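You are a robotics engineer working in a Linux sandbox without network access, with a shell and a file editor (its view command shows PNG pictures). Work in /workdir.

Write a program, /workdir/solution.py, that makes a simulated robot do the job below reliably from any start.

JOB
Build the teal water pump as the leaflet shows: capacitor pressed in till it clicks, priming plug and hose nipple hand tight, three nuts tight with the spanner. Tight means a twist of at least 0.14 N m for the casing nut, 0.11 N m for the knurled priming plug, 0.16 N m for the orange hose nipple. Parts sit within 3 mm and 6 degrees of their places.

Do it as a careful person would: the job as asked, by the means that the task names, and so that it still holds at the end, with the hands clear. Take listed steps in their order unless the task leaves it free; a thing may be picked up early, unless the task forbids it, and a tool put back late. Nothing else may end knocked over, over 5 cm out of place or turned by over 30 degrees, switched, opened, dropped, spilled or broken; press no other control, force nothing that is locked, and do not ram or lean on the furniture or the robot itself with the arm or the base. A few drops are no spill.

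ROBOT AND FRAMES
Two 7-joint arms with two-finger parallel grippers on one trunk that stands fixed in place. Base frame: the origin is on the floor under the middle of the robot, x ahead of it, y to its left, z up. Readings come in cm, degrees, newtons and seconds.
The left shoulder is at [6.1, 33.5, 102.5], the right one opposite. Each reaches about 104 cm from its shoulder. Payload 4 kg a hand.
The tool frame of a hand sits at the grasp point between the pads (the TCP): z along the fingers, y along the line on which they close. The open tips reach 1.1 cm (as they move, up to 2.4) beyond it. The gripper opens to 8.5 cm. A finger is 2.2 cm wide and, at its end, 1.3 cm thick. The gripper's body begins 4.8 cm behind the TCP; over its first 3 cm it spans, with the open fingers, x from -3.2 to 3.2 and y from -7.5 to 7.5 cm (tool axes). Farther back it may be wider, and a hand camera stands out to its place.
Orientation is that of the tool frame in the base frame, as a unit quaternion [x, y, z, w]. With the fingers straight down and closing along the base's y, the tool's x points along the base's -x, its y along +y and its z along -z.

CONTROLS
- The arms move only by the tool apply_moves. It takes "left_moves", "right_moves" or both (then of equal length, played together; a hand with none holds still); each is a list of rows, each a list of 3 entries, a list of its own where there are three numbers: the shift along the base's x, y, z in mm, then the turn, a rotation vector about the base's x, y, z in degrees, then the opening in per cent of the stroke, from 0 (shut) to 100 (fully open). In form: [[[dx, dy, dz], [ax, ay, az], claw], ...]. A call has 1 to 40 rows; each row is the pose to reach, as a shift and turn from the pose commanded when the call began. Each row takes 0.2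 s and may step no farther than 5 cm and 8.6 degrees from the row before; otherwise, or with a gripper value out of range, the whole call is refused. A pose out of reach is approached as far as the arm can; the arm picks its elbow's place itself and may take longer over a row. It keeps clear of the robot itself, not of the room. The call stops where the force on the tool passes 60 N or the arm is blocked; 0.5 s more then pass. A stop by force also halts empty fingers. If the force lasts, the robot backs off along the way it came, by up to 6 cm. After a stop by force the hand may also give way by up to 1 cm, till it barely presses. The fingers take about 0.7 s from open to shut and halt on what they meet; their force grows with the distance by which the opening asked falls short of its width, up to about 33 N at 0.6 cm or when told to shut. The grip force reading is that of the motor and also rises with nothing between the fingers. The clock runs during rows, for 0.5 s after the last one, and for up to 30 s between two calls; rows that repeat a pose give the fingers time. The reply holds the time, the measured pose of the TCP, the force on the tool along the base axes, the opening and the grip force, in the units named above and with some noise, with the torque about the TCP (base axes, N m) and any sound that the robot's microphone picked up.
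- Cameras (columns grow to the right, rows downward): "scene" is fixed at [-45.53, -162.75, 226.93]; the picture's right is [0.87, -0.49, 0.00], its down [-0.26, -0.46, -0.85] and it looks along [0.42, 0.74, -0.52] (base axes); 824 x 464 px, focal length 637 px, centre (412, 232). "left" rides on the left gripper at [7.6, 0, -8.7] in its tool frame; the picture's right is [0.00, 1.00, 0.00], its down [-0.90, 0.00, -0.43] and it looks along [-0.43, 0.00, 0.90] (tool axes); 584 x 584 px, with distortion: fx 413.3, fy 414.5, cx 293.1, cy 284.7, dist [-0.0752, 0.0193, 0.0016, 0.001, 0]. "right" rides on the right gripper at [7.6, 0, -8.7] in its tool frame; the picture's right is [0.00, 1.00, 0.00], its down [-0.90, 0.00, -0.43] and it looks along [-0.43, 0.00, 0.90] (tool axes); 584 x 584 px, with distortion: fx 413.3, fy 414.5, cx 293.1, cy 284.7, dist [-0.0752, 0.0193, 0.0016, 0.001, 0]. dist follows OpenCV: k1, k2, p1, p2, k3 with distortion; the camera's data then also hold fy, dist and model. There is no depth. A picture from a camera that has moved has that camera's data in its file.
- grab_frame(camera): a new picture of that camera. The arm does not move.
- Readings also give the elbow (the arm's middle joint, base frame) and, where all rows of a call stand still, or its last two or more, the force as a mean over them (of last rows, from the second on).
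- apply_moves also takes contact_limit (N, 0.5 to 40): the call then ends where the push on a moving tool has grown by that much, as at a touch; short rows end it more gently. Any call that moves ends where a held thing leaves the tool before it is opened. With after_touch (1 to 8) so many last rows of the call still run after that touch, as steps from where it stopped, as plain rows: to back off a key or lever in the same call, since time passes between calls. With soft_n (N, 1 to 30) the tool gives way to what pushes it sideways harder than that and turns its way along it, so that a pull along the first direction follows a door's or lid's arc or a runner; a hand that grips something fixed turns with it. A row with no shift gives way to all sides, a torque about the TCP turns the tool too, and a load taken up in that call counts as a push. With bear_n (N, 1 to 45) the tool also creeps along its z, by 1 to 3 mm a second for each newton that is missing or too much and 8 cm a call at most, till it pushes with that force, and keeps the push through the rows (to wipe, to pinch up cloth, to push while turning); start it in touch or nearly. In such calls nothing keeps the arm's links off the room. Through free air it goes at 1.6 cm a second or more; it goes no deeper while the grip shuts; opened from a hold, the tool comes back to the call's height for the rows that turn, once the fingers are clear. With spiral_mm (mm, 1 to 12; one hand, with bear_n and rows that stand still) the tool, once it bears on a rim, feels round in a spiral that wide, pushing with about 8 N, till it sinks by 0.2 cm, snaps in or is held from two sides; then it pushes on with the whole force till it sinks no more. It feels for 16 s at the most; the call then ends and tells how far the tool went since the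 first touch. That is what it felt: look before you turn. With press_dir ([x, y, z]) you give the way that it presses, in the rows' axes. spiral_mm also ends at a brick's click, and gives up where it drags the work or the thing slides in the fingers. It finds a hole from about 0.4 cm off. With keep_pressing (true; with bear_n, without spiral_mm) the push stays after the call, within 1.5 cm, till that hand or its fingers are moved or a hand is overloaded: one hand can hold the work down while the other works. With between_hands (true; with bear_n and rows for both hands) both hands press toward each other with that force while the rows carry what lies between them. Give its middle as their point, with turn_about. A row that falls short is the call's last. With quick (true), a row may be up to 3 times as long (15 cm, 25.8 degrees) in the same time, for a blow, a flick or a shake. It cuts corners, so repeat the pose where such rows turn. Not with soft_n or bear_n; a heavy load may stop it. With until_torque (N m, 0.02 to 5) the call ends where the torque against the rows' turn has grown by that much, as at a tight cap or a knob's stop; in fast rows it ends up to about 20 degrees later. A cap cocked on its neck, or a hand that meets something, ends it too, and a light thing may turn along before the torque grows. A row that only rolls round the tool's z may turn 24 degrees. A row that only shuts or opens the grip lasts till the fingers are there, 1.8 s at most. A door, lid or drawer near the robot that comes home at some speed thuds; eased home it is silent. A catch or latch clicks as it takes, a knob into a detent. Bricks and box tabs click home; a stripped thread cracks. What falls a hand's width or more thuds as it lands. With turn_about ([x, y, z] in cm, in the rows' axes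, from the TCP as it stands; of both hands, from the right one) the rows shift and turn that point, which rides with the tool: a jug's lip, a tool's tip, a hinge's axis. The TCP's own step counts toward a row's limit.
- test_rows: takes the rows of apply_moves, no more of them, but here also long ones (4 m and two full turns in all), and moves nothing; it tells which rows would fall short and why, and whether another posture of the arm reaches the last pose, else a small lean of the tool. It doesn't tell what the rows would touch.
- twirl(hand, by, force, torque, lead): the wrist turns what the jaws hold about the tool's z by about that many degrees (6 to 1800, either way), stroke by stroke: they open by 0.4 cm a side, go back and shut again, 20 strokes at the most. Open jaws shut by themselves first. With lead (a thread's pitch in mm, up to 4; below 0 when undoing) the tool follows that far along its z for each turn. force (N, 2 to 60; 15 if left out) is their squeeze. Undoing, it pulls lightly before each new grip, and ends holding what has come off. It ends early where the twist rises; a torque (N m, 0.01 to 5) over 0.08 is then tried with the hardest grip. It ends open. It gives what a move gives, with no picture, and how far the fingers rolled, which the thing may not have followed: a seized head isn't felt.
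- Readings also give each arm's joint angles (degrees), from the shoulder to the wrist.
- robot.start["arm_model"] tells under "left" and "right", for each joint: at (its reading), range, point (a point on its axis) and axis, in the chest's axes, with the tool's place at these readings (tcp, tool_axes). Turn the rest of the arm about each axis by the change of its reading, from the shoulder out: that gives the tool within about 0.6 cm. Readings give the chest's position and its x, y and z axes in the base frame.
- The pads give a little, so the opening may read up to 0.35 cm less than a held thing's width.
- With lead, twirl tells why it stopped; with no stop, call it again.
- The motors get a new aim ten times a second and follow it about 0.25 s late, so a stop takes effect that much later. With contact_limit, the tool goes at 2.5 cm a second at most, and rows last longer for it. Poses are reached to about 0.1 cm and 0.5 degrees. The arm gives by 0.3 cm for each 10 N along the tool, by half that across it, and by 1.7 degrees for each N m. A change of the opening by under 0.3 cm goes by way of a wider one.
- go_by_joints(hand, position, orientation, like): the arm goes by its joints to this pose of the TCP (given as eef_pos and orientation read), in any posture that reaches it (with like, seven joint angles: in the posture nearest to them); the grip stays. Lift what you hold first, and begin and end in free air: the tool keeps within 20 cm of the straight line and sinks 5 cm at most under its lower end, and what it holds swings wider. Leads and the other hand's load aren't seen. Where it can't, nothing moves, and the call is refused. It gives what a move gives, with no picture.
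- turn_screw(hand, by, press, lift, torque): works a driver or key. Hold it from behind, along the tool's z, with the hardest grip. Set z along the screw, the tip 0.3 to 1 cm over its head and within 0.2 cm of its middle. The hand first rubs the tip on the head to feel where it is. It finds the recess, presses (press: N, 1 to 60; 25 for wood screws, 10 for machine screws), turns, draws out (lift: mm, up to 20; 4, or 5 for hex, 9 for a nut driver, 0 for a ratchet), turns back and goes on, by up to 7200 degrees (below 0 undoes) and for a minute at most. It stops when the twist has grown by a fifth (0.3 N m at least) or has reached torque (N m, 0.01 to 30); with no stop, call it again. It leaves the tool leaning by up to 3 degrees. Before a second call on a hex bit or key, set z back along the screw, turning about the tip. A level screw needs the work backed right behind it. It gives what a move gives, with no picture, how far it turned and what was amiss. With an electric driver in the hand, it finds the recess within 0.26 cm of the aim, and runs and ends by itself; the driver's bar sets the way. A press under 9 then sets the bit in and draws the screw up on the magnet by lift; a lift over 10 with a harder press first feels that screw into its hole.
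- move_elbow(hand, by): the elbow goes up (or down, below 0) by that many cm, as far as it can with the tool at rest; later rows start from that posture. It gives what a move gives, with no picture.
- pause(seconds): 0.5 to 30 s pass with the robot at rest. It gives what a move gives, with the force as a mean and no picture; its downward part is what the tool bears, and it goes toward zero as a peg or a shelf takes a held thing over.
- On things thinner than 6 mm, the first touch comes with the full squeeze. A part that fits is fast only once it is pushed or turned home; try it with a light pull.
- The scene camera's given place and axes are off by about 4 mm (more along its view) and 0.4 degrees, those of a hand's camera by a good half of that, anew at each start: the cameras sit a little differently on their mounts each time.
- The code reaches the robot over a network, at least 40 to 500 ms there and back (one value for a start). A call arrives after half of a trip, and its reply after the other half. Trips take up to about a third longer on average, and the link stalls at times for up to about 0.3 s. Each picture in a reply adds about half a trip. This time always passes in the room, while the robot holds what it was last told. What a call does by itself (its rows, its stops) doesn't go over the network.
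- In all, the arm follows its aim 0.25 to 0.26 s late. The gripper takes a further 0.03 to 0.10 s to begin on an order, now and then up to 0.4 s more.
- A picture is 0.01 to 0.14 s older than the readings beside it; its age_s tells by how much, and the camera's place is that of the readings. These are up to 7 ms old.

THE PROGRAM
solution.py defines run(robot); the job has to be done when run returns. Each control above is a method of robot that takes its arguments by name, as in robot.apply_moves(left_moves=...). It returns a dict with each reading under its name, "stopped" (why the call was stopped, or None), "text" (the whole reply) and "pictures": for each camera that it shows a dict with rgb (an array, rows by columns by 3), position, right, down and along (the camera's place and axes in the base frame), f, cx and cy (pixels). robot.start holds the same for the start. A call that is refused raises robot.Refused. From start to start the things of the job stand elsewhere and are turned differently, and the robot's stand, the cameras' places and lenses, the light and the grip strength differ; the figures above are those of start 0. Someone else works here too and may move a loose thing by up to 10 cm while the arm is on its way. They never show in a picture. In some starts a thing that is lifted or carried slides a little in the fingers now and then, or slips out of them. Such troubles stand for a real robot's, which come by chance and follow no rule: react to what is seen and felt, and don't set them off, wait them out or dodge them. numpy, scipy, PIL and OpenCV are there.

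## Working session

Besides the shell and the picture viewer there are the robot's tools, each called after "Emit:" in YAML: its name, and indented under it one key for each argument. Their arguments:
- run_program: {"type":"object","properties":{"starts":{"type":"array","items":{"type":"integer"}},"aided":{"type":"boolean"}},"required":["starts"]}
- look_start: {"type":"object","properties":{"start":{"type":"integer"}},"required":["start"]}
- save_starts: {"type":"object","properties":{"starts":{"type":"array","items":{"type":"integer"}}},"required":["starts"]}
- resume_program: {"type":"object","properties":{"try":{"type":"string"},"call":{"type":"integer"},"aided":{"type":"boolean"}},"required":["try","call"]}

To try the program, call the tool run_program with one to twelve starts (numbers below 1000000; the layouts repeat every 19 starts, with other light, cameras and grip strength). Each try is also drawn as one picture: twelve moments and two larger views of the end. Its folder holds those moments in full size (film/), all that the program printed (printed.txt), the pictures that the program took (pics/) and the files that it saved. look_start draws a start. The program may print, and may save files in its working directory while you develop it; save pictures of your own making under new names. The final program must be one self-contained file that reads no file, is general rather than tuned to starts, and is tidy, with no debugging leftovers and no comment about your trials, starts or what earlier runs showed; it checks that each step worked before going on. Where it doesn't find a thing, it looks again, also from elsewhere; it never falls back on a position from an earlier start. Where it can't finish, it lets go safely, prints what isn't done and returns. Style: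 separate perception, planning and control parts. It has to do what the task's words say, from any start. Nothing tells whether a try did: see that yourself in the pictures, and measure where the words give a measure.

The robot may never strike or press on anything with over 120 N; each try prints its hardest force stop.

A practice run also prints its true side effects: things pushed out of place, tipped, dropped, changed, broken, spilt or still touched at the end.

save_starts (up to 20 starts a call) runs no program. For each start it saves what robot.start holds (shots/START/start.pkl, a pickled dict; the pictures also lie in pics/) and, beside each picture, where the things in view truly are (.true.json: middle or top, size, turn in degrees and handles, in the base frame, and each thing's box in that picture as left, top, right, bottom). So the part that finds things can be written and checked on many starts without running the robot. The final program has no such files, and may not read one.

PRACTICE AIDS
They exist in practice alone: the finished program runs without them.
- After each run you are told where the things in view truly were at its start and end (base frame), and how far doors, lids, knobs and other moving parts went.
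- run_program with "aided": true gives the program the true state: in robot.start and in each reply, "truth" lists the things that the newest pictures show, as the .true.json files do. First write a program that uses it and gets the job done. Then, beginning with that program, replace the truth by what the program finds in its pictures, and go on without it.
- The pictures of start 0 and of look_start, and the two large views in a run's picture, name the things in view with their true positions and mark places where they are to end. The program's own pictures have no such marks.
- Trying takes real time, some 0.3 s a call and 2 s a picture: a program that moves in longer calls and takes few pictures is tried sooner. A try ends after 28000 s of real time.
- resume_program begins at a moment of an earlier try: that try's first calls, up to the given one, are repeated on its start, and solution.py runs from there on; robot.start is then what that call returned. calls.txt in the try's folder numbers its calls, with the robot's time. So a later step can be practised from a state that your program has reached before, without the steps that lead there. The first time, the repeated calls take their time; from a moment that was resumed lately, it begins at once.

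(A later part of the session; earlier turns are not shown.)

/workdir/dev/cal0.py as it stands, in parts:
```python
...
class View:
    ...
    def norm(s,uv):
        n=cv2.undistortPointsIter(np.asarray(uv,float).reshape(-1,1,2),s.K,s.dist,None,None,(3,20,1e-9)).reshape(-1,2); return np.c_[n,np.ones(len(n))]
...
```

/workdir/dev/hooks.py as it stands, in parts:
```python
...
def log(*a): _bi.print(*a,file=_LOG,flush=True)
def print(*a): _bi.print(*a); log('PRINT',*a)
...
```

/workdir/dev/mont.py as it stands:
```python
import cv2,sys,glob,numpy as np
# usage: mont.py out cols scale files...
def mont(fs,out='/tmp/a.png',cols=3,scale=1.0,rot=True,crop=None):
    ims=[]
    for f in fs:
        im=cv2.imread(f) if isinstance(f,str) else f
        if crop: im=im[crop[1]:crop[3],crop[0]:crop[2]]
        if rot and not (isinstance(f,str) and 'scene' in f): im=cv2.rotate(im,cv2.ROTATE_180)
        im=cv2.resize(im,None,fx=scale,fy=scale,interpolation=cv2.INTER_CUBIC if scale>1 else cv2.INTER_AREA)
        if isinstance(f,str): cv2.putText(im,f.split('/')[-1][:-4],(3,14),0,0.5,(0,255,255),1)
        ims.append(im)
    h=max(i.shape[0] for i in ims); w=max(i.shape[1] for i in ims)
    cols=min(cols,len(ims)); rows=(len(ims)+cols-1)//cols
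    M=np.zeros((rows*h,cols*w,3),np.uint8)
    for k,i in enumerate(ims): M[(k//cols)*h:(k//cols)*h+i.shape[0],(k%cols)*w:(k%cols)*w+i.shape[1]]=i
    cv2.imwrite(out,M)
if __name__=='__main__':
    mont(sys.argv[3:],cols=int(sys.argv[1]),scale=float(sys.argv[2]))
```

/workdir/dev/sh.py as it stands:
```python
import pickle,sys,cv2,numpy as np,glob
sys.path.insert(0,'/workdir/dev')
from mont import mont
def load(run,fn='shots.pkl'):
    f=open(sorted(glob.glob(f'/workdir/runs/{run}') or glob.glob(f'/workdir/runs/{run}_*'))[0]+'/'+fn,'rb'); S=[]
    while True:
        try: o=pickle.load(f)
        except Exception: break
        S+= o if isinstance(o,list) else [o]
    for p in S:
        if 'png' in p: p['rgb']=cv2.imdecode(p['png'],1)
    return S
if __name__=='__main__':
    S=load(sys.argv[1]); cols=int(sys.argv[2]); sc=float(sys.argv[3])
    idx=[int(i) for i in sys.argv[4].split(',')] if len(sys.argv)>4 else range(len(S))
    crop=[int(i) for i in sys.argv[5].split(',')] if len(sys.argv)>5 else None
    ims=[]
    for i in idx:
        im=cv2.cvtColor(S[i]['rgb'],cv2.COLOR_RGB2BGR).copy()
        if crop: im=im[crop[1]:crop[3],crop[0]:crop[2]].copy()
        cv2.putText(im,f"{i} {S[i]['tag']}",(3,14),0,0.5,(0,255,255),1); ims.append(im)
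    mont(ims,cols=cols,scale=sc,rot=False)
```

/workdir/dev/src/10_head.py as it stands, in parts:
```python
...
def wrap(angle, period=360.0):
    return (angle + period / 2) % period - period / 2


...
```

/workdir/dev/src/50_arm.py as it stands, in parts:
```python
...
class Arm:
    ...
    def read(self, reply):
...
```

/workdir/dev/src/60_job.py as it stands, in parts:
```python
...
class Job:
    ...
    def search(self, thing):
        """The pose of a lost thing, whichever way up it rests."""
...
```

```bash
cd /workdir; for k in 1 3 4 6 7 13; do echo == $k; sed -n '/^STEP 9/,$p' runs/029_start$k/log.txt | grep -E "^STEP|PRINT|TURNED|STROKES|    pull |housing \[|spanner_sweep" | sed -E 's/.*housing (\[[^]]*\] y[^ ]*).*/H\1/; s/^ +//; s/ real.*//; s/tighten spanner_sweep/sw/; s/PRINT tightening the nuts://; s/np.True_/T/; s/np.False_/F/;s/True/T/; s/False/F/' | cut -c1-50 | uniq | tr '\n' ' '; echo; done
```

```text
== 1
STEP 9 running down nut 1 call 381 t900.1 PRINT running down nut 1: the pump was not where i run_down STROKES 37 STEP 10 running down nut 2 call 447 t1133.0 run_down STROKES 33 STEP 11 running down nut 3 call 497 t1325.7 run_down STROKES 34 STEP 12 tightening the nuts call 553 t1511.0 H[69.4,37.7,81.4] y-151.0 sw [ -77.5 -141.5] pull (7.5, T) tighten TURNED 7.5 call 594 sw [170.5 100.5] pull (54.0, F) pull (60.0, F) pull (64.5, F) pull (7.5, T) tighten TURNED 186.0 call 760 sw [-145.5 -215.5] pull (45.0, F) pull (66.0, F) pull (63.0, T) tighten TURNED 174.0 call 929 sw [ -75.5 -141.5] H[69.5,37.8,81.4] y-152.0  the ring doesn't go on sw [ -75.5 -141.5] pull (6.0, T) tighten TURNED 6.0 call 1016 sw [170.5 100.5] pull (9.0, T) tighten TURNED 9.0 call 1047 STEP 13 putting the spanner back call 1047 t2383.6 STEP 14 screwing in the priming plug call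 1058 t24 STEP 15 screwing in the hose nipple call 1099 t260 PRINT The pump is built. PRINT rss 422 
== 3
STEP 9 running down nut 1 call 339 t620.6 PRINT running down nut 1: a move was cut short H[69.5,37.0,81.4] y-157.0 PRINT running down nut 1: a move was cut short run_down STROKES 37 STEP 10 running down nut 2 call 425 t864.2 run_down STROKES 33 STEP 11 running down nut 3 call 479 t1040.2 H[69.6,37.0,81.4] y-157.0 run_down STROKES 35 STEP 12 tightening the nuts call 535 t1212.6 H[69.5,36.9,81.4] y-157.0 sw [ -77.6 -147.6] pull (7.5, T) tighten TURNED 7.5 call 575 sw [164.4  94.4] pull (69.0, F) pull (63.0, F) pull (66.0, F) pull (69.0, F) pull (64.5, F) pull (18.0, T) tighten TURNED 349.5 call 944 sw [-145.6 -215.6]  the ring doesn't go on sw [-145.6 -215.6]  the ring doesn't go on sw [-145.6 -215.6] pull (36.0, F) pull (63.0, F) pull (58.5, T) tighten TURNED 157.5 call 1219 sw [ -77.6 -147.6] pull (6.0, T) tighten TURNED 6.0 call 1251 sw [164.4  94.4]  the ring doesn't go on sw [164.4  94.4] pull (7.5, T) tighten TURNED 7.5 call 1346 STEP 13 putting the spanner back call 1346 t2248.7 H[69.6,36.9,81.4] y-158.0 STEP 14 screwing in the priming plug call 1358 t22 STEP 15 screwing in the hose nipple call 1403 t245 H[70.1,37.0,81.4] y178.0 PRINT The pump is built. PRINT rss 426 
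== 4
STEP 9 running down nut 1 call 373 t696.0 run_down STROKES 38 STEP 10 running down nut 2 call 436 t896.6 H[69.6,36.8,81.4] y-155.0 run_down STROKES 32 STEP 11 running down nut 3 call 493 t1078.0 run_down STROKES 32 STEP 12 tightening the nuts call 548 t1242.6 sw [ -74.8 -144.8] pull (6.0, T) tighten TURNED 6.0 call 593 sw [167.2  97.2] H[69.5,36.8,81.4] y-155.0  the ring doesn't go on sw [167.2  97.2] pull (46.5, F) pull (63.0, F) H[69.5,36.9,81.4] y-155.0 pull (64.5, F) H[69.4,36.9,81.4] y-154.0 pull (66.0, F) H[69.2,37.0,81.4] y-152.0 pull (70.5, F) H[69.0,37.0,81.5] y-150.0 H[68.9,36.9,81.5] y-149.0 H[68.8,36.9,81.4] y-148.0 H[68.7,37.0,81.4] y-148.0 H[68.7,37.0,81.4] y-147.0 H[68.6,37.0,81.4] y-147.0 H[68.5,37.1,81.4] y-145.0 pull (30.0, F)  the ring doesn't go on  the pump was not where it had been PRINT Stopped (tightening the nuts). Not done: tig PRINT rss 420 
== 6
STEP 9 running down nut 1 call 346 t660.4 PRINT running down nut 1: it stops short of its se run_down STROKES 38 STEP 10 running down nut 2 call 424 t883.9 H[69.9,37.2,81.4] y-154.0 run_down STROKES 32 STEP 11 running down nut 3 call 472 t1048.8 run_down STROKES 33 STEP 12 tightening the nuts call 526 t1207.6 H[69.9,37.1,81.4] y-154.0  the pump was not where it had been sw [ -79.8 -143.8] pull (7.5, T) tighten TURNED 7.5 call 572 sw [168.2  98.2] H[69.9,37.1,81.4] y-155.0 pull (57.0, F) pull (63.0, F) H[69.9,37.2,81.4] y-155.0 pull (61.5, F) pull (54.0, T) tighten TURNED 235.5 call 797 H[69.9,37.2,81.4] y-156.0 sw [-145.8 -215.8] pull (12.0, F) pull (66.0, F) pull (63.0, F) pull (54.0, T) tighten TURNED 258.0 call 1050 sw [ -79.8 -143.8]  the stud doesn't show through the ring  the pump was not where it had been PRINT Stopped (tightening the nuts). Not done: tig PRINT rss 415 
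== 7
STEP 9 running down nut 1 call 338 t665.4 run_down STROKES 36 STEP 10 running down nut 2 call 398 t857.6 H[69.7,37.4,81.4] y-154.0 PRINT running down nut 2: a move was cut short run_down STROKES 35 STEP 11 running down nut 3 call 468 t1078.1 H[69.7,37.4,81.4] y-155.0 run_down STROKES 36 STEP 12 tightening the nuts call 524 t1248.8 H[69.7,37.3,81.4] y-154.0 sw [ -80.7 -144.7] pull (16.5, F) pull (6.0, F) pull (3.0, F) pull (10.5, T) tighten TURNED 39.0 call 689 sw [167.3  97.3] pull (13.5, F) pull (21.0, T) tighten TURNED 34.5 call 774 sw [-144.7 -214.7] pull (27.0, F) pull (6.0, T) tighten TURNED 33.0 call 834 sw [ -80.7 -144.7] pull (9.0, T) tighten TURNED 9.0 call 883 sw [167.3  97.3] pull (6.0, T) tighten TURNED 6.0 call 903 STEP 13 putting the spanner back call 903 t1776.3 STEP 14 screwing in the priming plug call 912 t180 STEP 15 screwing in the hose nipple call 958 t1981 PRINT The pump is built. PRINT rss 428 
== 13
STEP 9 running down nut 1 call 344 t733.4 PRINT running down nut 1: the pump was not where i run_down STROKES 37 STEP 10 running down nut 2 call 424 t988.4 run_down STROKES 35 STEP 11 running down nut 3 call 486 t1194.9 H[69.9,36.3,81.4] y-154.0 PRINT running down nut 3: the fingers met somethin PRINT running down nut 3: the pump was not where i run_down STROKES 36 STEP 12 tightening the nuts call 578 t1467.7 H[69.9,36.2,81.4] y-153.0 sw [ -79.6 -143.6] pull (4.5, T) tighten TURNED 4.5 call 614  the pump was not where it had been sw [168.  98.] pull (55.5, F) pull (15.0, T) tighten TURNED 70.5 call 754 sw [-144. -214.] H[69.9,36.2,81.4] y-154.0 pull (55.5, T) tighten TURNED 55.5 call 811 sw [ -80. -144.]  the ring doesn't go on sw [ -80. -144.] pull (6.0, T) tighten TURNED 6.0 call 927  the pump was not where it had been sw [167.7  97.7] pull (7.5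, T) tighten TURNED 7.5 call 1037 STEP 13 putting the spanner back call 1037 t2327.1 STEP 14 screwing in the priming plug call 1048 t23 STEP 15 screwing in the hose nipple call 1095 t254 PRINT The pump is built. PRINT rss 422 
```

```bash
cd /workdir; n=$(grep -n -m1 "ring doesn't go on" runs/029_start1/log.txt | cut -d: -f1); sed -n "$((n-105)),$((n))p" runs/029_start1/log.txt | grep -vE "sight_ring refine|picture [0-9]+ $" | sed -E 's/ apply / /; s/ c0 +t[0-9.]+//; s/ g[0-9.]+ e[0-9]+//; s/F\[[^]]*\]M/M/' | cut -c1-150 | awk '/foot_height/{printf " fh%s",$2; next}{printf "\n%s",$0}'
```

```text
    twist 0.284
#919 pause   t2163.1 -> [57.97,39.98,89.91] y-27.1 l1.7 M[-3.38,-2.71,-0.34] T[-0.06,-0.02,-0.14] w1.34 
    twist 0.154
#920 [4] [0.9,1.7,0.0] r1.5 -> [58.05,40.12,89.89] y-28.1 l1.8 M[-3.07,-2.22,-0.58] T[0.03,0.03,-0.05] w1.34 
    twist 0.204
#921 [4] [1.0,1.7,0.0] r1.5 -> [58.16,40.34,89.92] y-29.4 l2.0 M[-2.36,-1.66,-1.73] T[0.01,0.04,0.02] w1.34 
    twist 0.215
#922 [4] [1.0,1.7,0.0] r1.5 -> [58.22,40.48,89.91] y-30.9 l1.9 M[-3.62,-1.01,0.16] T[-0.15,-0.09,0.02] w1.34 
    twist 0.225
#923 [4] [1.0,1.6,0.0] r1.5 -> [58.33,40.64,89.92] y-32.4 l2.0 M[-3.61,-0.95,-1.63] T[-0.07,-0.02,0.1] w1.34 
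    twist 0.305
#924 pause   t2172.1 -> [58.34,40.65,89.93] y-32.5 l2.0 M[-3.21,-1.08,-1.72] T[0.07,0.03,0.0] w1.34 
    twist 0.198
#925 [4] [1.1,1.6,0.0] r1.5 -> [58.45,40.81,89.95] y-34.0 l2.0 M[-3.58,-1.35,-1.77] T[0.01,0.02,0.11] w1.34 
    twist 0.344
#926 pause   t2175.4 -> [58.46,40.82,89.95] y-34.1 l2.0 M[-2.89,-0.91,-1.66] T[-0.05,-0.02,0.04] w1.34 
    twist 0.218
#927 [1] [-2.3,-3.5,0.0] r3.2 -> [58.28,40.56,89.98] y-31.1 l2.1 F[-2.4,-0.3,-0.3] T[-0.02,0.06,-0.1] w1.34 
    pull (63.0, True) fh13.65
#928 [5] [0.0,0.0,15.3] r0.0 -> [58.28,40.46,91.5] y-30.9 l1.8 F[-0.3,0.4,-1.4] T[-0.01,0.01,0.02] w1.34 
#929 [3] [0.0,0.0,40.0] r0.0 -> [58.29,40.45,95.42] y-30.9 l1.8 F[0.5,0.2,-1.1] T[-0.01,-0.05,0.03] w1.34 
    tighten TURNED 174.0 call 929 real 3583
    tighten spanner_sweep [ -75.5 -141.5]
#930 [1] [-0.1,-0.3,14.9] r0.2 -> [58.27,40.44,96.97] y-30.9 l1.8 F[-0.6,-0.5,-1.5] T[0.03,-0.01,-0.01] w1.34 
#931 go_by   t2188.9 -> [70.71,24.37,96.92] y73.3 l1.9 F[0.3,0.3,-0.8] T[0.0,0.01,-0.01] w1.34 
#932 [11] [0.0,0.0,-54.6] r0.0 c0 {'contact_limit': 12} t2192.1 -> [70.72,24.45,91.47] y73.2 l1.9 F[0.1,0.4,-1.1] T[0.0,0.03,-0.02] w1.34 
#934 picture 123 T housing [69.5,37.8,81.4] y-152.0 t0; rotor [70.1,36.5,83.7] y-145.0 t0; shield [70.6,35.7,86.1] y-152.0 t0; impeller [70.1,36.5,89.
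    check_hold in_hand spanner (72.85,31.18,89.07) y-106.7 l0.4 change p[ 0.39  0.02 -0.22] r[ 0.4 -0.4 -1. ] s0.44
    aim_ring sight_ring corner -11.6 askew -24.9 miss [ 0.03  0.39 -0.17]
#935 [5] [-26.4,15.3,0.0] r24.9 -> [68.07,26.04,91.45] y48.5 l2.0 F[0.4,-0.5,-1.3] T[0.0,0.01,0.01] w1.34 
#936 [4] [0.2,3.2,-0.0] r0.0 -> [68.08,26.28,91.52] y48.7 l2.0 M[-0.29,-0.11,-0.78] T[0.02,-0.01,-0.02] w1.34 
#938 picture 124 T spanner [67.8,25.8,89.4] y-131.0 t1
    aim_ring sight_ring corner -6.1 askew 5.3 miss [ 0.03  0.06 -0.16]
#939 [1] [5.0,-4.1,0.0] r5.3 -> [68.61,25.82,91.44] y53.9 l2.0 F[-0.3,0.7,-1.9] T[0.02,-0.01,0.02] w1.34 
#940 [4] [0.2,0.4,-0.0] r0.0 -> [68.66,25.88,91.46] y53.9 l2.0 M[-0.09,-0.04,-0.59] T[0.03,-0.01,0.03] w1.34 
#942 picture 125 T spanner [68.4,25.4,89.4] y-125.0 t1
    aim_ring sight_ring corner -8.2 askew -2.1 miss [-0.06  0.04 -0.11]
#943 [1] [-2.0,1.6,0.0] r2.1 -> [68.44,26.02,91.52] y51.9 l2.0 F[0.2,0.5,-0.8] T[0.03,0.0,0.0] w1.34 
#944 [4] [-0.5,0.3,-0.0] r0.0 -> [68.35,26.06,91.47] y51.9 l1.9 M[-0.08,-0.06,-0.65] T[0.0,0.0,0.02] w1.34 
#946 picture 126 T spanner [68.1,25.5,89.4] y-127.0 t1
    aim_ring sight_ring corner -8.1 askew -0.1 miss [ 0.06 -0.01 -0.12]
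#947 [1] [-0.1,0.1,0.0] r0.1 -> [68.35,26.06,91.48] y51.9 l1.9 F[-0.7,-0.4,-0.3] T[0.03,-0.01,0.0] w1.34 
#948 [4] [0.5,-0.1,-0.0] r0.0 -> [68.35,26.06,91.48] y51.9 l1.9 M[0.08,-0.13,-0.71] T[-0.02,0.0,0.01] w1.34 
    aim_ring sight_ring corner -8.0 askew 0.1 miss [ 0.06 -0.01 -0.12]
#951 [1] [0.1,-0.0,0.0] r0.1 -> [68.35,26.06,91.48] y51.9 l1.9 F[-0.1,-0.3,-0.6] T[-0.01,-0.02,0.0] w1.34 
#952 [4] [0.5,-0.1,-0.0] r0.0 -> [68.43,26.07,91.5] y51.9 l2.0 M[-0.04,-0.11,-0.73] T[-0.01,0.01,-0.01] w1.34 
#954 picture 128 T spanner [68.2,25.5,89.4] y-127.0 t1
    aim_ring sight_ring corner -6.7 askew 1.3 miss [-0.03 -0.   -0.14] fh15.02
#955 [7] [-0.0,-0.0,-6.2] r0.0 -> [68.44,26.05,90.87] y51.9 l2.0 M[0.05,-0.05,-0.68] T[0.01,-0.02,-0.01] w1.34  fh14.40
#956 [4] [-0.0,-0.0,-1.5] r0.0 -> [68.46,26.07,90.73] y51.9 l2.0 M[0.02,0.14,-0.48] T[0.0,-0.02,0.01] w1.34  fh14.26
#957 [4] [-0.0,-0.0,-1.5] r0.0 -> [68.48,26.07,90.7] y51.9 l1.7 M[-0.96,-0.25,1.58] T[0.13,-0.1,0.06] w1.34  fh14.27 fh14.27
#958 [4] [0.0,0.0,9.1] r0.0 -> [68.47,26.07,91.48] y51.9 l2.0 F[0.6,0.4,-1.1] T[0.03,-0.01,-0.01] w1.34 
#960 picture 129 T spanner [68.2,25.6,89.4] y-127.0 t1
    check_hold in_hand spanner (72.87,31.57,89.11) y-127.9 l0.7 change p[ 0.02 -0.03  0.01] r[ 0.1 -0.1  0.1] s0.53
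    aim_ring sight_ring corner -7.4 askew 0.5 miss [-0.03 -0.01 -0.19] fh15.07
#961 [7] [-0.0,-0.0,-6.7] r0.0 -> [68.44,26.07,90.83] y51.9 l2.0 M[-0.15,-0.12,-0.65] T[-0.01,-0.01,0.03] w1.34  fh14.37
#962 [4] [-0.0,-0.0,-1.5] r0.0 -> [68.45,26.05,90.72] y51.9 l2.0 M[-0.35,0.22,-0.61] T[0.06,-0.01,0.02] w1.34  fh14.26
#963 [4] [-0.0,-0.0,-1.5] r0.0 -> [68.44,26.04,90.68] y51.9 l1.8 M[-1.07,-0.47,1.11] T[0.1,-0.04,0.04] w1.34  fh14.25 fh14.25
#964 [4] [0.0,0.0,9.3] r0.0 -> [68.49,26.12,91.53] y51.9 l2.0 F[0.0,-0.3,-1.6] T[0.03,0.02,-0.01] w1.34 
    check_hold in_hand spanner (72.89,31.61,89.07) y-127.9 l0.5 change p[-0.01 -0.02  0.01] r[-0.   0.2  0.1] s0.54
    aim_ring sight_ring corner -7.9 askew 0.0 miss [-0.04 -0.05 -0.16]
#967 [1] [0.0,-0.0,0.0] r0.0 -> [68.48,26.11,91.49] y51.8 l2.0 F[-0.6,-0.7,-0.6] T[0.02,0.01,0.02] w1.34 
#968 [4] [-0.4,-0.4,-0.0] r0.0 -> [68.42,26.01,91.48] y51.9 l2.0 M[0.24,-0.08,-0.48] T[-0.01,0.0,0.01] w1.34 
    aim_ring sight_ring corner -7.4 askew 0.4 miss [ 0.01  0.02 -0.16] fh15.04
#971 [7] [-0.0,-0.0,-6.4] r0.0 -> [68.41,26.03,90.83] y51.9 l2.0 M[0.24,-0.14,-0.5] T[0.0,0.02,-0.01] w1.34  fh14.40
#972 [4] [-0.0,-0.0,-1.5] r0.0 -> [68.43,26.04,90.67] y52.0 l2.0 M[-0.02,0.21,-0.6] T[0.0,-0.01,0.04] w1.34  fh14.24
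#973 [4] [-0.0,-0.0,-1.5] r0.0 -> [68.42,26.05,90.62] y51.9 l1.7 M[-0.45,0.29,0.71] T[0.11,-0.02,0.09] w1.34  fh14.22 fh14.22
#974 [4] [0.0,0.0,9.6] r0.0 -> [68.45,26.08,91.43] y51.9 l2.0 F[0.3,-0.4,-1.1] T[0.01,-0.02,0.0] w1.34 
PRINT tightening the nuts: the ring doesn't go on
```

```bash
cd /workdir; cat > /tmp/ring.py <<'E'
exec(open('/workdir/dev/pt.py').read())
import re
rows=[]
for k in (1,3,4,6,7,13):
    S=load(f'029_start{k}'); L=open(f'/workdir/runs/029_start{k}/log.txt').read().split('\n')
    pic=None
    for i,l in enumerate(L):
        g=re.match(r'#\d+ picture (\d+)',l)
        if g: pic=int(g[1])
        g=re.search(r'sight_ring corner (\S+) askew (\S+) miss \[(.*)\]',l)
        if g:
            j=i+1; nxt=[]
            while j<len(L) and not ('picture' in L[j] or 'twist' in L[j] or 'PRINT' in L[j] or 'pull' in L[j]): nxt.append(L[j]); j+=1
            fh=[float(x.split()[1]) for x in nxt if 'foot_height' in x]
            if not fh: continue
            rf=[x for x in L[i-2:i] if 'refine' in x]; sp=re.search(r'\((.*?)\) y(\S+) l(\S+).* s(\S+)',rf[0]); st=re.search(r'\((.*?)\).* s(\S+)',rf[1])
            c=np.array(eval(st[1])); tr=S[pic]['truth']; nut=[t for t in tr if t['name']=='casing nut' and np.linalg.norm(np.array(t['centre'][:2])-c[:2])<1]; spn=[t for t in tr if t['name']=='spanner']
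            M=[re.search(r'M(\[.*?\])',x)[1] for x in nxt if 'M[' in x]
            te=wrap(float(g[1])-nut[0]['yaw']-30,60) if nut else np.nan; ta=wrap(nut[0]['yaw']+30-spn[0]['yaw'],60) if nut and spn else np.nan
            ok='twist' in L[j] or 'pull' in L[j]
            print(k,pic,'OK ' if ok else 'no ',f"fh{min(fh):.2f} at({c[0]:.0f},{c[1]:.0f}) spy{float(sp[2]):.0f} l{sp[3]} askew {g[2]} trueaskew {ta:.0f} cerr {te:.0f} miss {g[3]} s{sp[4]} {st[2]} nutz {nut[0]['centre'][2] if nut else 0} M{M[-1] if not ok else ''}")
E
python3 /tmp/ring.py > /tmp/ring.txt; grep -c OK /tmp/ring.txt; grep -c "no " /tmp/ring.txt; sed -E 's/ +/ /g' /tmp/ring.txt | cut -c1-140 | head -130
```

```text
56
46
1 87 OK fh13.66 at(73,32) spy-128 l0.3 askew 0.8 trueaskew 0 cerr 0 miss 0.03 -0.03 -0.32 s0.67 0.90 nutz 87.9 M
1 91 OK fh13.65 at(73,41) spy151 l0.8 askew 0.2 trueaskew 0 cerr -0 miss 0.02 0. -0.28 s0.81 0.88 nutz 87.9 M
1 93 OK fh13.76 at(73,41) spy160 l0.9 askew -0.1 trueaskew 0 cerr -0 miss 0.01 0.02 -0.37 s0.82 0.91 nutz 87.9 M
1 98 OK fh13.73 at(73,41) spy164 l1.3 askew -0.0 trueaskew -1 cerr 0 miss 0.02 0. -0.26 s0.81 0.93 nutz 87.9 M
1 103 OK fh13.67 at(73,41) spy166 l1.1 askew -1.2 trueaskew -2 cerr 1 miss 0.01 0.03 -0.11 s0.78 0.93 nutz 87.9 M
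1 108 no fh14.50 at(65,37) spy-172 l0.6 askew -0.5 trueaskew -1 cerr -0 miss 0.02 0.01 -0.51 s0.67 0.92 nutz 87.9 M[-0.25,-0.22,1.0]
1 110 no fh14.49 at(65,37) spy-171 l0.4 askew -0.2 trueaskew -2 cerr 1 miss -0.02 0.02 -0.25 s0.65 0.92 nutz 87.9 M[-0.46,-0.01,1.02]
1 112 OK fh13.78 at(65,37) spy-171 l0.6 askew -0.6 trueaskew -2 cerr 1 miss -0.03 -0.01 -0.15 s0.65 0.92 nutz 87.9 M
1 116 OK fh13.63 at(65,37) spy-150 l0.8 askew 0.4 trueaskew -2 cerr 2 miss 0.02 -0.01 -0.22 s0.68 0.92 nutz 87.9 M
1 118 no fh14.28 at(65,37) spy-152 l1.2 askew 0.4 trueaskew -2 cerr 2 miss -0. 0.02 -0.27 s0.64 0.90 nutz 87.9 M[0.12,0.26,1.04]
1 121 no fh14.19 at(65,37) spy-150 l0.8 askew -0.6 trueaskew -2 cerr 2 miss -0.02 -0. -0.17 s0.65 0.91 nutz 87.9 M[-1.09,-0.43,1.67]
1 122 OK fh13.69 at(65,37) spy-150 l1.0 askew 0.2 trueaskew -2 cerr 3 miss 0. -0.03 -0.2 s0.67 0.93 nutz 87.9 M
1 128 no fh14.26 at(73,32) spy-128 l0.5 askew 1.3 trueaskew -2 cerr 2 miss -0.03 -0. -0.14 s0.58 0.74 nutz 87.9 M[-0.96,-0.25,1.58]
1 129 no fh14.25 at(73,32) spy-128 l0.7 askew 0.5 trueaskew -2 cerr 2 miss -0.03 -0.01 -0.19 s0.58 0.75 nutz 87.9 M[-1.07,-0.47,1.11]
1 131 no fh14.22 at(73,32) spy-128 l0.5 askew 0.4 trueaskew -2 cerr 2 miss 0.01 0.02 -0.16 s0.54 0.75 nutz 87.9 M[-0.45,0.29,0.71]
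1 138 OK fh13.67 at(73,32) spy-129 l0.4 askew 0.5 trueaskew -1 cerr 0 miss 0. 0.05 -0.33 s0.53 0.63 nutz 87.9 M
1 142 OK fh13.68 at(73,41) spy162 l0.5 askew 1.0 trueaskew 0 cerr 1 miss 0.02 0. -0.36 s0.69 0.92 nutz 87.9 M
3 75 OK fh13.66 at(72,30) spy-134 l0.6 askew -0.6 trueaskew -2 cerr 0 miss 0.03 0.01 -0.33 s0.60 0.90 nutz 87.9 M
3 81 no fh14.31 at(73,40) spy161 l0.2 askew -0.8 trueaskew -3 cerr 1 miss -0.04 0.02 -0.22 s0.76 0.93 nutz 88.0 M[0.16,0.19,1.23]
3 88 OK fh13.71 at(73,40) spy159 l0.2 askew 1.6 trueaskew -1 cerr 1 miss -0.06 0.04 -0.07 s0.76 0.93 nutz 88.0 M
3 92 no fh14.29 at(73,40) spy156 l0.4 askew 0.1 trueaskew -2 cerr 0 miss 0.03 0.02 -0.33 s0.78 0.93 nutz 88.0 M[-0.56,-0.05,1.55]
3 94 no fh14.33 at(73,40) spy156 l0.3 askew 0.1 trueaskew -1 cerr 0 miss 0.03 -0.02 -0.07 s0.80 0.92 nutz 88.0 M[-0.39,-0.53,1.97]
3 100 OK fh13.70 at(73,40) spy157 l0.3 askew -1.1 trueaskew -2 cerr -0 miss 0.01 -0.01 -0.02 s0.79 0.93 nutz 88.0 M
3 103 OK fh13.70 at(73,40) spy158 l0.6 askew 1.5 trueaskew -1 cerr 1 miss -0.02 0.03 -0.27 s0.76 0.91 nutz 87.9 M
3 105 no fh14.29 at(73,40) spy158 l0.5 askew -0.5 trueaskew -2 cerr 0 miss 0.02 -0.03 -0.15 s0.79 0.91 nutz 87.9 M[-1.07,-1.3,0.85]
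3 107 OK fh13.70 at(73,40) spy161 l0.5 askew 1.1 trueaskew -1 cerr 1 miss 0.01 0.03 -0.2 s0.75 0.95 nutz 87.9 M
3 110 OK fh13.66 at(73,40) spy158 l0.6 askew -0.3 trueaskew -1 cerr 0 miss 0.02 0. -0.25 s0.80 0.93 nutz 87.9 M
3 115 no fh14.25 at(73,40) spy159 l0.8 askew 0.2 trueaskew 0 cerr 0 miss 0.01 -0.01 -0.11 s0.81 0.93 nutz 87.9 M[-0.34,-0.1,1.06]
3 122 OK fh13.77 at(73,40) spy161 l1.0 askew -2.1 trueaskew -3 cerr -0 miss -0.06 -0.09 -0.15 s0.81 0.93 nutz 87.9 M
3 126 no fh14.26 at(65,36) spy-180 l0.5 askew 0.2 trueaskew -3 cerr 1 miss 0.04 0.02 -0.19 s0.71 0.92 nutz 87.9 M[0.33,0.24,1.04]
3 128 no fh14.26 at(65,36) spy-180 l0.7 askew 0.3 trueaskew -3 cerr 2 miss 0.04 -0. -0.17 s0.71 0.92 nutz 87.9 M[-0.14,0.34,1.38]
3 135 no fh14.28 at(65,36) spy180 l0.5 askew -0.6 trueaskew -2 cerr 0 miss -0.04 0.08 -0.26 s0.70 0.92 nutz 87.9 M[-1.18,-0.1,0.96]
3 137 no fh14.20 at(65,36) spy180 l0.2 askew 0.1 trueaskew -3 cerr 1 miss -0.01 0.04 -0.27 s0.69 0.93 nutz 87.9 M[-0.2,-0.13,1.64]
3 139 no fh14.28 at(65,36) spy180 l0.3 askew 0.3 trueaskew -3 cerr 1 miss 0.03 0.04 -0.15 s0.69 0.91 nutz 87.9 M[-0.46,0.07,1.7]
3 141 no fh14.27 at(64,36) spy180 l0.3 askew 0.2 trueaskew -2 cerr 1 miss 0.03 0.03 -0.2 s0.68 0.90 nutz 87.9 M[0.66,-0.3,2.2]
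3 151 no fh14.15 at(65,36) spy-180 l0.2 askew -0.9 trueaskew -2 cerr 0 miss 0.06 -0.07 -0.28 s0.65 0.92 nutz 87.9 M[-0.74,-0.1,2.62]
3 154 OK fh13.75 at(65,36) spy-180 l0.5 askew -0.6 trueaskew -3 cerr 0 miss -0.03 -0.02 -0.24 s0.65 0.91 nutz 87.9 M
3 157 OK fh13.64 at(65,36) spy-153 l0.2 askew 1.4 trueaskew -2 cerr 1 miss 0.01 -0.03 -0.23 s0.63 0.89 nutz 87.9 M
3 161 OK fh13.67 at(65,36) spy-153 l1.3 askew 0.8 trueaskew -2 cerr 1 miss 0.01 -0.03 -0.49 s0.59 0.88 nutz 87.9 M
3 166 OK fh13.75 at(72,30) spy-135 l0.5 askew 0.3 trueaskew -1 cerr 1 miss 0.01 0. -0.24 s0.58 0.73 nutz 87.9 M
3 170 no fh14.25 at(73,40) spy146 l1.0 askew 0.4 trueaskew 0 cerr -0 miss 0.02 -0. -0.33 s0.74 0.94 nutz 87.9 M[-0.29,0.22,1.12]
3 175 no fh14.27 at(73,40) spy146 l2.2 askew 0.2 trueaskew 0 cerr -1 miss -0.05 -0.01 -0.22 s0.74 0.93 nutz 87.9 M[-0.77,0.52,2.16]
3 177 no fh14.24 at(74,40) spy147 l2.7 askew -0.2 trueaskew -1 cerr -0 miss 0. 0.01 -0.18 s0.73 0.93 nutz 87.9 M[-0.07,0.03,1.48]
3 179 no fh14.18 at(73,40) spy148 l0.1 askew -0.6 trueaskew -2 cerr 0 miss -0.02 -0.02 -0.32 s0.70 0.91 nutz 87.9 M[-1.12,0.03,2.44]
3 183 OK fh13.75 at(73,40) spy147 l0.5 askew 0.5 trueaskew 0 cerr 1 miss -0.02 -0.01 -0.13 s0.71 0.92 nutz 87.9 M
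4 81 OK fh13.78 at(73,30) spy-104 l0.5 askew -0.3 trueaskew -2 cerr 1 miss -0.03 -0.03 -0.26 s0.70 0.77 nutz 87.9 M
4 84 no fh14.25 at(73,40) spy144 l10.0 askew -0.4 trueaskew 0 cerr -0 miss 0. 0. -0.34 s0.84 0.93 nutz 88.0 M[-0.19,0.7,1.6]
4 87 no fh14.30 at(73,40) spy144 l10.5 askew 0.3 trueaskew 0 cerr -0 miss -0.01 0.02 -0.46 s0.82 0.95 nutz 88.0 M[0.01,-0.09,1.45]
4 88 no fh14.41 at(73,40) spy144 l10.9 askew 1.0 trueaskew 1 cerr -0 miss 0.01 -0. -0.24 s0.80 0.93 nutz 88.0 M[0.05,0.2,0.46]
4 96 no fh14.28 at(73,40) spy143 l0.4 askew 1.1 trueaskew 2 cerr -1 miss 0.01 -0.04 -0.34 s0.85 0.93 nutz 88.0 M[-0.35,0.2,1.61]
4 97 OK fh13.73 at(73,40) spy143 l1.4 askew 1.3 trueaskew 2 cerr -1 miss 0.04 -0.02 -0.3 s0.83 0.93 nutz 88.0 M
4 102 OK fh13.69 at(73,40) spy160 l1.3 askew 1.0 trueaskew 0 cerr 0 miss 0.03 0.04 -0.32 s0.78 0.92 nutz 88.0 M
4 109 OK fh13.75 at(73,40) spy161 l1.4 askew -0.1 trueaskew 0 cerr -0 miss -0.01 0. -0.23 s0.80 0.91 nutz 88.0 M
4 116 OK fh13.92 at(73,40) spy160 l2.6 askew 0.8 trueaskew -1 cerr 1 miss -0.1 0.04 0.76 s0.89 0.92 nutz 87.9 M
4 121 no fh14.31 at(73,40) spy159 l2.7 askew -0.5 trueaskew 0 cerr -0 miss -0.03 0.02 -0.49 s0.90 0.92 nutz 87.9 M[-0.22,-0.17,1.33]
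4 126 no fh14.26 at(73,40) spy166 l3.0 askew -0.8 trueaskew -2 cerr 1 miss -0.01 -0.05 -0.15 s0.90 0.93 nutz 87.9 M[0.5,0.33,1.2]
4 129 OK fh13.65 at(73,40) spy166 l3.0 askew -1.0 trueaskew -2 cerr 0 miss -0. 0.01 -0.28 s0.90 0.94 nutz 87.9 M
4 136 no fh14.07 at(72,41) spy118 l3.6 askew 1.2 trueaskew 1 cerr -1 miss -0.14 0.19 1.01 s0.79 0.92 nutz 87.9 M[1.41,-6.0,-7.75]
4 138 no fh14.15 at(72,41) spy125 l2.5 askew 1.1 trueaskew -4 cerr 3 miss -0. -0.03 0.69 s0.73 0.96 nutz 87.9 M[0.07,0.13,0.97]
4 139 OK fh13.67 at(72,41) spy125 l2.3 askew 0.6 trueaskew -4 cerr 2 miss -0.04 -0. -0.22 s0.72 0.92 nutz 87.9 M
4 143 no fh14.21 at(72,41) spy127 l1.2 askew -1.0 trueaskew -4 cerr 1 miss 0.01 0.05 -0.93 s0.81 0.95 nutz 87.9 M[0.12,-0.38,0.64]
4 147 no fh14.18 at(72,41) spy126 l1.2 askew -0.5 trueaskew -3 cerr 1 miss -0.02 -0.04 -0.29 s0.82 0.94 nutz 87.9 M[0.9,-0.48,0.99]
4 150 no fh14.12 at(72,41) spy125 l0.5 askew -0.2 trueaskew -2 cerr 0 miss 0.04 -0.03 -0.21 s0.81 0.95 nutz 87.9 M[0.93,-0.52,1.37]
6 78 OK fh13.69 at(73,31) spy-110 l0.4 askew -0.1 trueaskew -1 cerr 1 miss -0.03 0.04 -0.31 s0.59 0.72 nutz 87.9 M
6 81 no fh14.16 at(74,40) spy158 l0.2 askew -0.3 trueaskew -1 cerr 0 miss 0.01 -0.02 -0.19 s0.80 0.93 nutz 88.0 M[-0.41,-0.09,2.08]
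6 88 OK fh13.74 at(74,40) spy154 l0.9 askew -0.5 trueaskew 0 cerr -0 miss -0.06 0. -0.48 s0.71 0.91 nutz 88.0 M
6 92 no fh14.15 at(74,40) spy160 l1.9 askew 0.3 trueaskew 0 cerr 0 miss 0.01 -0.01 -0.38 s0.66 0.92 nutz 88.0 M[-0.59,-0.11,1.83]
6 93 no fh14.36 at(74,40) spy160 l2.3 askew 1.0 trueaskew 0 cerr 1 miss -0.01 -0.04 -0.29 s0.64 0.86 nutz 88.0 M[-0.72,-0.17,1.15]
6 94 OK fh13.73 at(74,40) spy160 l2.8 askew 1.0 trueaskew 0 cerr 1 miss -0.01 -0.04 -0.11 s0.63 0.83 nutz 88.0 M
6 97 OK fh13.72 at(74,40) spy160 l3.2 askew -0.7 trueaskew -2 cerr 0 miss 0.02 -0.03 -0.24 s0.63 0.89 nutz 87.9 M
6 99 OK fh13.77 at(74,40) spy162 l3.4 askew 0.3 trueaskew -1 cerr 0 miss -0. 0.01 -0.23 s0.64 0.89 nutz 87.9 M
6 109 no fh14.20 at(65,36) spy155 l0.2 askew -0.0 trueaskew -2 cerr -0 miss 0.03 0.04 -0.36 s0.61 0.84 nutz 88.0 M[-0.48,0.33,2.05]
6 111 OK fh13.61 at(65,36) spy155 l1.1 askew -0.3 trueaskew -1 cerr -0 miss -0.02 -0.04 -0.36 s0.64 0.84 nutz 88.0 M
6 114 OK fh13.73 at(65,36) spy-152 l2.1 askew 0.2 trueaskew -2 cerr 1 miss 0. -0.03 -0.28 s0.56 0.91 nutz 88.0 M
6 117 OK fh13.68 at(65,36) spy-154 l2.3 askew 0.7 trueaskew -2 cerr 1 miss 0.05 0. -0.23 s0.56 0.91 nutz 87.9 M
6 121 OK fh13.67 at(65,36) spy-154 l2.8 askew -0.3 trueaskew -3 cerr 1 miss 0. 0.03 -0.35 s0.54 0.90 nutz 87.9 M
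6 126 OK fh13.69 at(65,36) spy-152 l3.2 askew 0.0 trueaskew -2 cerr 1 miss -0.01 0.02 -0.46 s0.55 0.92 nutz 87.9 M
7 77 no fh14.12 at(73,31) spy-129 l0.6 askew 1.1 trueaskew -1 cerr 1 miss -0.06 -0.04 -0.36 s0.63 0.87 nutz 87.9 M[0.45,0.28,0.98]
7 80 OK fh13.77 at(73,31) spy-129 l0.7 askew -0.4 trueaskew -1 cerr 0 miss 0. 0.02 -0.25 s0.64 0.90 nutz 87.9 M
7 83 no fh14.18 at(73,31) spy-141 l0.7 askew 0.5 trueaskew -1 cerr 1 miss -0. 0.01 -0.07 s0.62 0.90 nutz 87.9 M[0.44,0.55,1.47]
7 84 OK fh13.65 at(73,31) spy-141 l1.0 askew 0.7 trueaskew -1 cerr 1 miss 0.01 -0. -0.04 s0.60 0.89 nutz 87.9 M
7 86 OK fh13.66 at(73,31) spy-142 l1.0 askew 0.8 trueaskew 0 cerr 0 miss 0.03 -0.01 -0.31 s0.60 0.91 nutz 87.9 M
7 91 OK fh13.77 at(73,31) spy-142 l1.0 askew 0.6 trueaskew 0 cerr 0 miss -0.01 -0.01 -0.46 s0.62 0.88 nutz 87.9 M
7 94 OK fh13.66 at(73,31) spy-82 l0.8 askew 1.2 trueaskew 0 cerr 1 miss 0.01 0.01 -0.43 s0.62 0.55 nutz 87.9 M
7 101 OK fh13.72 at(74,41) spy110 l0.4 askew 0.8 trueaskew 0 cerr -0 miss -0.07 0.03 -0.2 s0.84 0.92 nutz 87.9 M
7 106 OK fh13.64 at(74,41) spy162 l0.7 askew 0.2 trueaskew -2 cerr 0 miss 0.03 -0.04 -0.28 s0.79 0.95 nutz 87.9 M
7 108 OK fh13.61 at(65,36) spy172 l0.8 askew -0.2 trueaskew -3 cerr 1 miss 0.03 0.01 -0.27 s0.66 0.92 nutz 87.9 M
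7 113 OK fh13.64 at(65,36) spy-149 l1.0 askew 1.3 trueaskew -2 cerr 1 miss 0.03 -0.02 -0.17 s0.66 0.91 nutz 87.9 M
7 116 no fh14.20 at(73,31) spy-87 l0.2 askew 0.4 trueaskew -2 cerr 2 miss -0.03 -0.03 -0.42 s0.59 0.45 nutz 87.9 M[0.13,0.04,0.95]
7 121 OK fh13.73 at(73,31) spy-87 l0.6 askew 0.2 trueaskew -2 cerr 1 miss 0.01 0.02 -0.09 s0.62 0.54 nutz 87.9 M
7 123 OK fh13.74 at(74,41) spy145 l0.8 askew 0.2 trueaskew -1 cerr -0 miss -0.03 0.01 -0.41 s0.84 0.92 nutz 87.9 M
13 80 OK fh13.65 at(73,30) spy-108 l0.4 askew 1.1 trueaskew 0 cerr 1 miss 0.02 0.04 -0.33 s0.67 0.91 nutz 87.9 M
13 92 OK fh13.72 at(74,40) spy152 l0.3 askew -0.3 trueaskew -2 cerr 0 miss 0.07 0.06 -0.34 s0.81 0.93 nutz 87.9 M
13 99 OK fh13.65 at(74,40) spy162 l0.5 askew -1.3 trueaskew 0 cerr -1 miss -0.07 -0.04 -0.21 s0.85 0.94 nutz 87.9 M
13 102 no fh14.15 at(65,35) spy-160 l0.1 askew 0.2 trueaskew -1 cerr -0 miss -0.02 -0.02 -0.33 s0.69 0.93 nutz 87.9 M[0.0,-0.18,0.88]
13 104 OK fh13.74 at(65,35) spy-160 l0.2 askew -0.3 trueaskew -1 cerr 0 miss -0.03 0.03 -0.14 s0.65 0.93 nutz 87.9 M
13 107 no fh14.19 at(73,30) spy-107 l0.5 askew -0.6 trueaskew -2 cerr 0 miss 0.01 0.05 -0.34 s0.71 0.93 nutz 87.9 M[0.21,0.67,1.44]
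13 114 no fh14.25 at(73,30) spy-107 l1.1 askew -0.6 trueaskew -1 cerr 0 miss -0.04 0.02 -0.12 s0.69 0.93 nutz 87.9 M[0.72,-0.04,0.78]
13 118 no fh14.21 at(73,30) spy-108 l1.3 askew 0.1 trueaskew -1 cerr 0 miss -0.02 0.02 -0.23 s0.66 0.91 nutz 87.9 M[0.06,0.21,1.13]
13 124 OK fh13.97 at(73,30) spy-108 l0.1 askew 0.3 trueaskew -1 cerr 0 miss 0.03 0.04 -0.27 s0.65 0.89 nutz 87.9 M
13 137 no fh14.16 at(74,39) spy151 l0.3 askew -0.6 trueaskew -2 cerr 0 miss -0.04 0. -0.29 s0.80 0.93 nutz 87.9 M[0.0,-0.39,1.54]
13 143 OK fh13.75 at(74,40) spy149 l0.5 askew 0.8 trueaskew -1 cerr 0 miss -0.02 -0.01 -0.16 s0.79 0.91 nutz 87.9 M
```

```bash
cd /workdir; cat > dev/sl.sh <<'E'
#!/bin/bash
# sl.sh RUN from-regex before after : compact slice of a log
f=/workdir/runs/$1/log.txt; n=$(grep -n -m${5:-1} -E "$2" $f | tail -1 | cut -d: -f1)
sed -n "$((n-$3)),$((n+$4))p" $f | grep -vE "sight_ring refine|picture [0-9]+ $" | sed -E "s/ apply / /; s/ +t[0-9]+\.[0-9] / /; s/ g[0-9.]+ e[0-9]+//; s/F\[[^]]*\]M/M/; s/contact_limit/cl/; s/stopped in row/row/; s/\(left hand\)//; s/the commanded pose is now the measured one/CMD=MEAS/; s/the commanded pose now lies on the row.s line/CMD=LINE/" | cut -c1-${W:-170} | awk '/foot_height|  twist/{printf " %s%s",substr($1,1,1),$2; next}{printf "\n%s",$0}'; echo
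E
chmod +x dev/sl.sh; dev/sl.sh 029_start4 "picture 110" 12 22; echo ....;  dev/sl.sh 029_start4 "picture 130" 8 26
```

```text
#802 [4] [3.8,1.1,0.0] r3.0 c0 -> [71.38,47.43,90.01] y-75.2 l0.9 M[1.14,1.18,-0.34] T[-0.05,0.02,0.09] w1.35  t-0.017
#803 [4] [3.8,0.9,0.0] r3.0 c0 -> [71.78,47.51,89.96] y-78.1 l0.9 M[1.18,0.64,-0.11] T[0.02,0.04,0.09] w1.35  t-0.007
#804 [4] [3.9,0.7,0.0] r3.0 c0 -> [72.16,47.61,89.96] y-81.2 l0.9 M[2.31,1.05,-0.4] T[0.06,0.01,0.18] w1.35  t-0.006
#805 [4] [3.9,0.5,0.0] r3.0 c0 -> [72.57,47.65,90.01] y-84.2 l1.0 M[0.42,1.17,-1.18] T[0.03,0.0,-0.01] w1.35  t-0.051
#806 [1] [-1.3,-0.1,0.0] r1.0 c0 -> [72.46,47.62,89.97] y-83.5 l1.1 F[1.6,0.8,-1.0] T[-0.01,-0.06,0.12] w1.35 
    pull (64.5, False) f13.86
#807 [5] [0.0,0.0,13.2] r0.0 c0 -> [72.49,47.53,91.22] y-83.5 l1.1 F[1.4,-1.5,-3.3] T[0.1,0.04,0.04] w1.35 
#809 picture 110 T gasket [70.1,35.7,86.5] y-157.0 t0; casing [69.9,34.2,89.7] y-156.0 t0; nut [73.4,40.1,87.9] y70.0 t0; spanner [72.4,47.5,89.4] y98.0 t7
    check_hold in_hand spanner (73.31,39.99,88.03) y97.2 l2.0 change p[ 0.03  0.04 -1.19] r[ 0.   0.5 -0.2] s0.51
    aim_ring sight_ring corner -19.6 askew 3.2 miss [-0.02  0.12  0.88]
#810 [11] [-62.9,-49.4,0.0] r63.2 c0 -> [66.33,42.71,91.25] y-20.4 l0.7 F[6.7,-0.7,-4.2] T[0.05,-0.04,-0.01] w1.35 
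#811 [4] [-0.1,0.9,0.0] r0.0 c0 -> [66.32,42.73,91.25] y-20.5 l0.6 M[4.29,-2.04,-2.1] T[-0.01,-0.02,-0.03] w1.35 
#813 picture 111 T casing [69.9,34.2,89.7] y-155.0 t1; nut [73.4,40.1,87.9] y128.0 t0; spanner [66.3,42.6,89.4] y160.0 t7
    aim_ring sight_ring corner -22.6 askew -2.6 miss [-0.11  0.04  0.86]
#814 [1] [1.3,3.3,0.0] r2.6 c0 -> [66.42,43.02,91.27] y-22.7 l0.5 F[3.9,-2.9,-2.1] T[-0.06,-0.16,-0.04] w1.35 
#815 [4] [-0.9,0.3,0.0] r0.0 c0 -> [66.41,43.03,91.24] y-22.8 l0.3 M[4.88,-2.58,-1.34] T[-0.09,-0.11,0.0] w1.35 
#817 picture 112 T spanner [66.4,42.9,89.4] y158.0 t7
    aim_ring sight_ring corner -21.6 askew 0.7 miss [-0.1   0.04  0.85]
#818 [1] [-0.4,-0.9,0.0] r0.7 c0 -> [66.38,42.93,91.27] y-22.3 l0.5 F[6.1,-3.7,-2.4] T[-0.03,-0.09,-0.01] w1.35 
#819 [4] [-0.8,0.3,0.0] r0.0 c0 -> [66.19,43.03,91.32] y-21.9 l0.5 M[5.26,-1.49,-1.22] T[-0.03,-0.14,0.02] w1.35 
#821 picture 113 T housing [69.4,36.9,81.4] y-154.0 t0; rotor [70.0,35.6,83.7] y-145.0 t0; shield [70.5,34.8,86.1] y-154.0 t0; gasket [70.0,35.7,86.5] y-156.0 t0; impelle
    aim_ring sight_ring corner -19.9 askew 1.4 miss [-0.1   0.04  0.79]
....

#948 [4] [2.0,0.2,0.0] r1.5 c0 -> [71.93,47.99,90.56] y-83.1 l0.8 M[-0.9,2.58,-0.57] T[-0.05,-0.05,0.05] w1.35  t0.095
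#949 [4] [2.0,0.2,0.0] r1.5 c0 -> [72.16,48.0,90.55] y-84.6 l0.9 M[-0.97,2.09,-0.37] T[0.05,0.03,-0.02] w1.35  t0.040
#950 [1] [-1.7,-0.2,0.0] r1.3 c0 -> [71.99,47.98,90.55] y-83.3 l1.1 F[-0.5,2.1,0.1] T[0.07,-0.03,0.01] w1.35 
    pull (70.5, False) f13.44
#951 [6] [0.0,0.0,17.4] r0.0 c0 -> [72.02,47.86,91.53] y-83.4 l1.1 F[0.4,-2.3,-11.5] T[0.15,0.0,0.06] w1.35 
#953 picture 130 T rotor [69.9,35.7,83.7] y-144.0 t0; shield [70.4,34.9,86.1] y-152.0 t0; capacitor [66.4,42.4,81.3] y-156.0 t0; nut [72.9,40.5,87.9] y8.0 t0; spanner [71
    check_hold in_hand spanner (72.85,40.30,87.80) y95.4 l3.6 change p[ 0.02  0.04 -0.69] r[-0.   0.9 -1.8] s0.52
    aim_ring sight_ring corner -20.4 askew 4.2 miss [-0.04  0.16  1.1 ]
#954 [11] [-64.2,-50.9,0.0] r64.2 c0 -> [65.67,42.82,91.98] y-19.1 l1.4 F[0.0,-1.2,-17.3] T[-0.03,-0.04,-0.06] w1.35 
#955 [4] [-0.3,1.3,0.0] r0.0 c0 -> [65.59,42.96,91.89] y-19.2 l1.2 M[0.45,-1.33,-18.8] T[-0.03,0.03,-0.03] w1.35 
#957 picture 131 T housing [69.0,37.0,81.5] y-150.0 t0; rotor [69.7,35.7,83.7] y-141.0 t0; shield [70.2,34.9,86.1] y-150.0 t0; gasket [69.7,35.8,86.5] y-151.0 t1; impelle
    aim_ring sight_ring corner -17.3 askew 3.1 miss [-0.17  0.03  0.89]
#958 [1] [-1.3,-3.9,0.0] r3.1 c0 -> [65.4,42.61,91.91] y-16.1 l1.2 F[0.1,-1.5,-19.0] T[-0.07,0.15,-0.12] w1.35 
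#959 [4] [-1.4,0.3,0.0] r0.0 c0 -> [65.24,42.62,91.9] y-15.8 l1.1 M[1.23,0.07,-18.96] T[-0.04,0.08,0.06] w1.35 
#961 picture 132 T housing [68.9,36.9,81.5] y-149.0 t0; rotor [69.6,35.7,83.7] y-140.0 t0; shield [70.1,34.9,86.1] y-149.0 t0; gasket [69.6,35.8,86.5] y-150.0 t0; impelle
    aim_ring sight_ring corner -12.8 askew 4.2 miss [-0.18  0.03  0.99]
#962 [1] [-1.3,-5.2,0.0] r4.2 c0 -> [65.11,42.14,91.96] y-11.8 l1.1 F[0.7,-0.7,-17.5] T[-0.04,0.03,-0.04] w1.35 
#963 [4] [-1.5,0.2,0.0] r0.0 c0 -> [64.95,42.15,91.97] y-11.7 l1.1 M[1.29,-0.23,-19.0] T[-0.06,0.09,0.04] w1.35 
#965 picture 133 T housing [68.8,36.9,81.4] y-148.0 t0; rotor [69.5,35.7,83.7] y-139.0 t0; shield [70.0,34.9,86.1] y-148.0 t0; gasket [69.5,35.8,86.5] y-149.0 t0; impelle
    aim_ring sight_ring corner -8.9 askew 4.2 miss [-0.2   0.01  1.03]
#966 [10] [44.5,53.3,0.0] r55.8 c0 -> [69.39,47.47,92.06] y-67.4 l0.7 F[-0.9,-1.4,-14.5] T[-0.12,0.01,-0.03] w1.35 
#967 [4] [-1.6,0.1,0.0] r0.0 c0 -> [69.28,47.45,92.09] y-67.2 l0.9 M[0.78,-1.66,-15.35] T[-0.07,0.06,0.03] w1.35 
#969 picture 134 T housing [68.7,37.0,81.4] y-148.0 t0; casing [69.4,34.4,89.7] y-148.0 t0; capacitor [65.4,42.1,81.3] y-151.0 t0; nut [72.1,40.7,87.9] y24.0 t0; spanner 
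```

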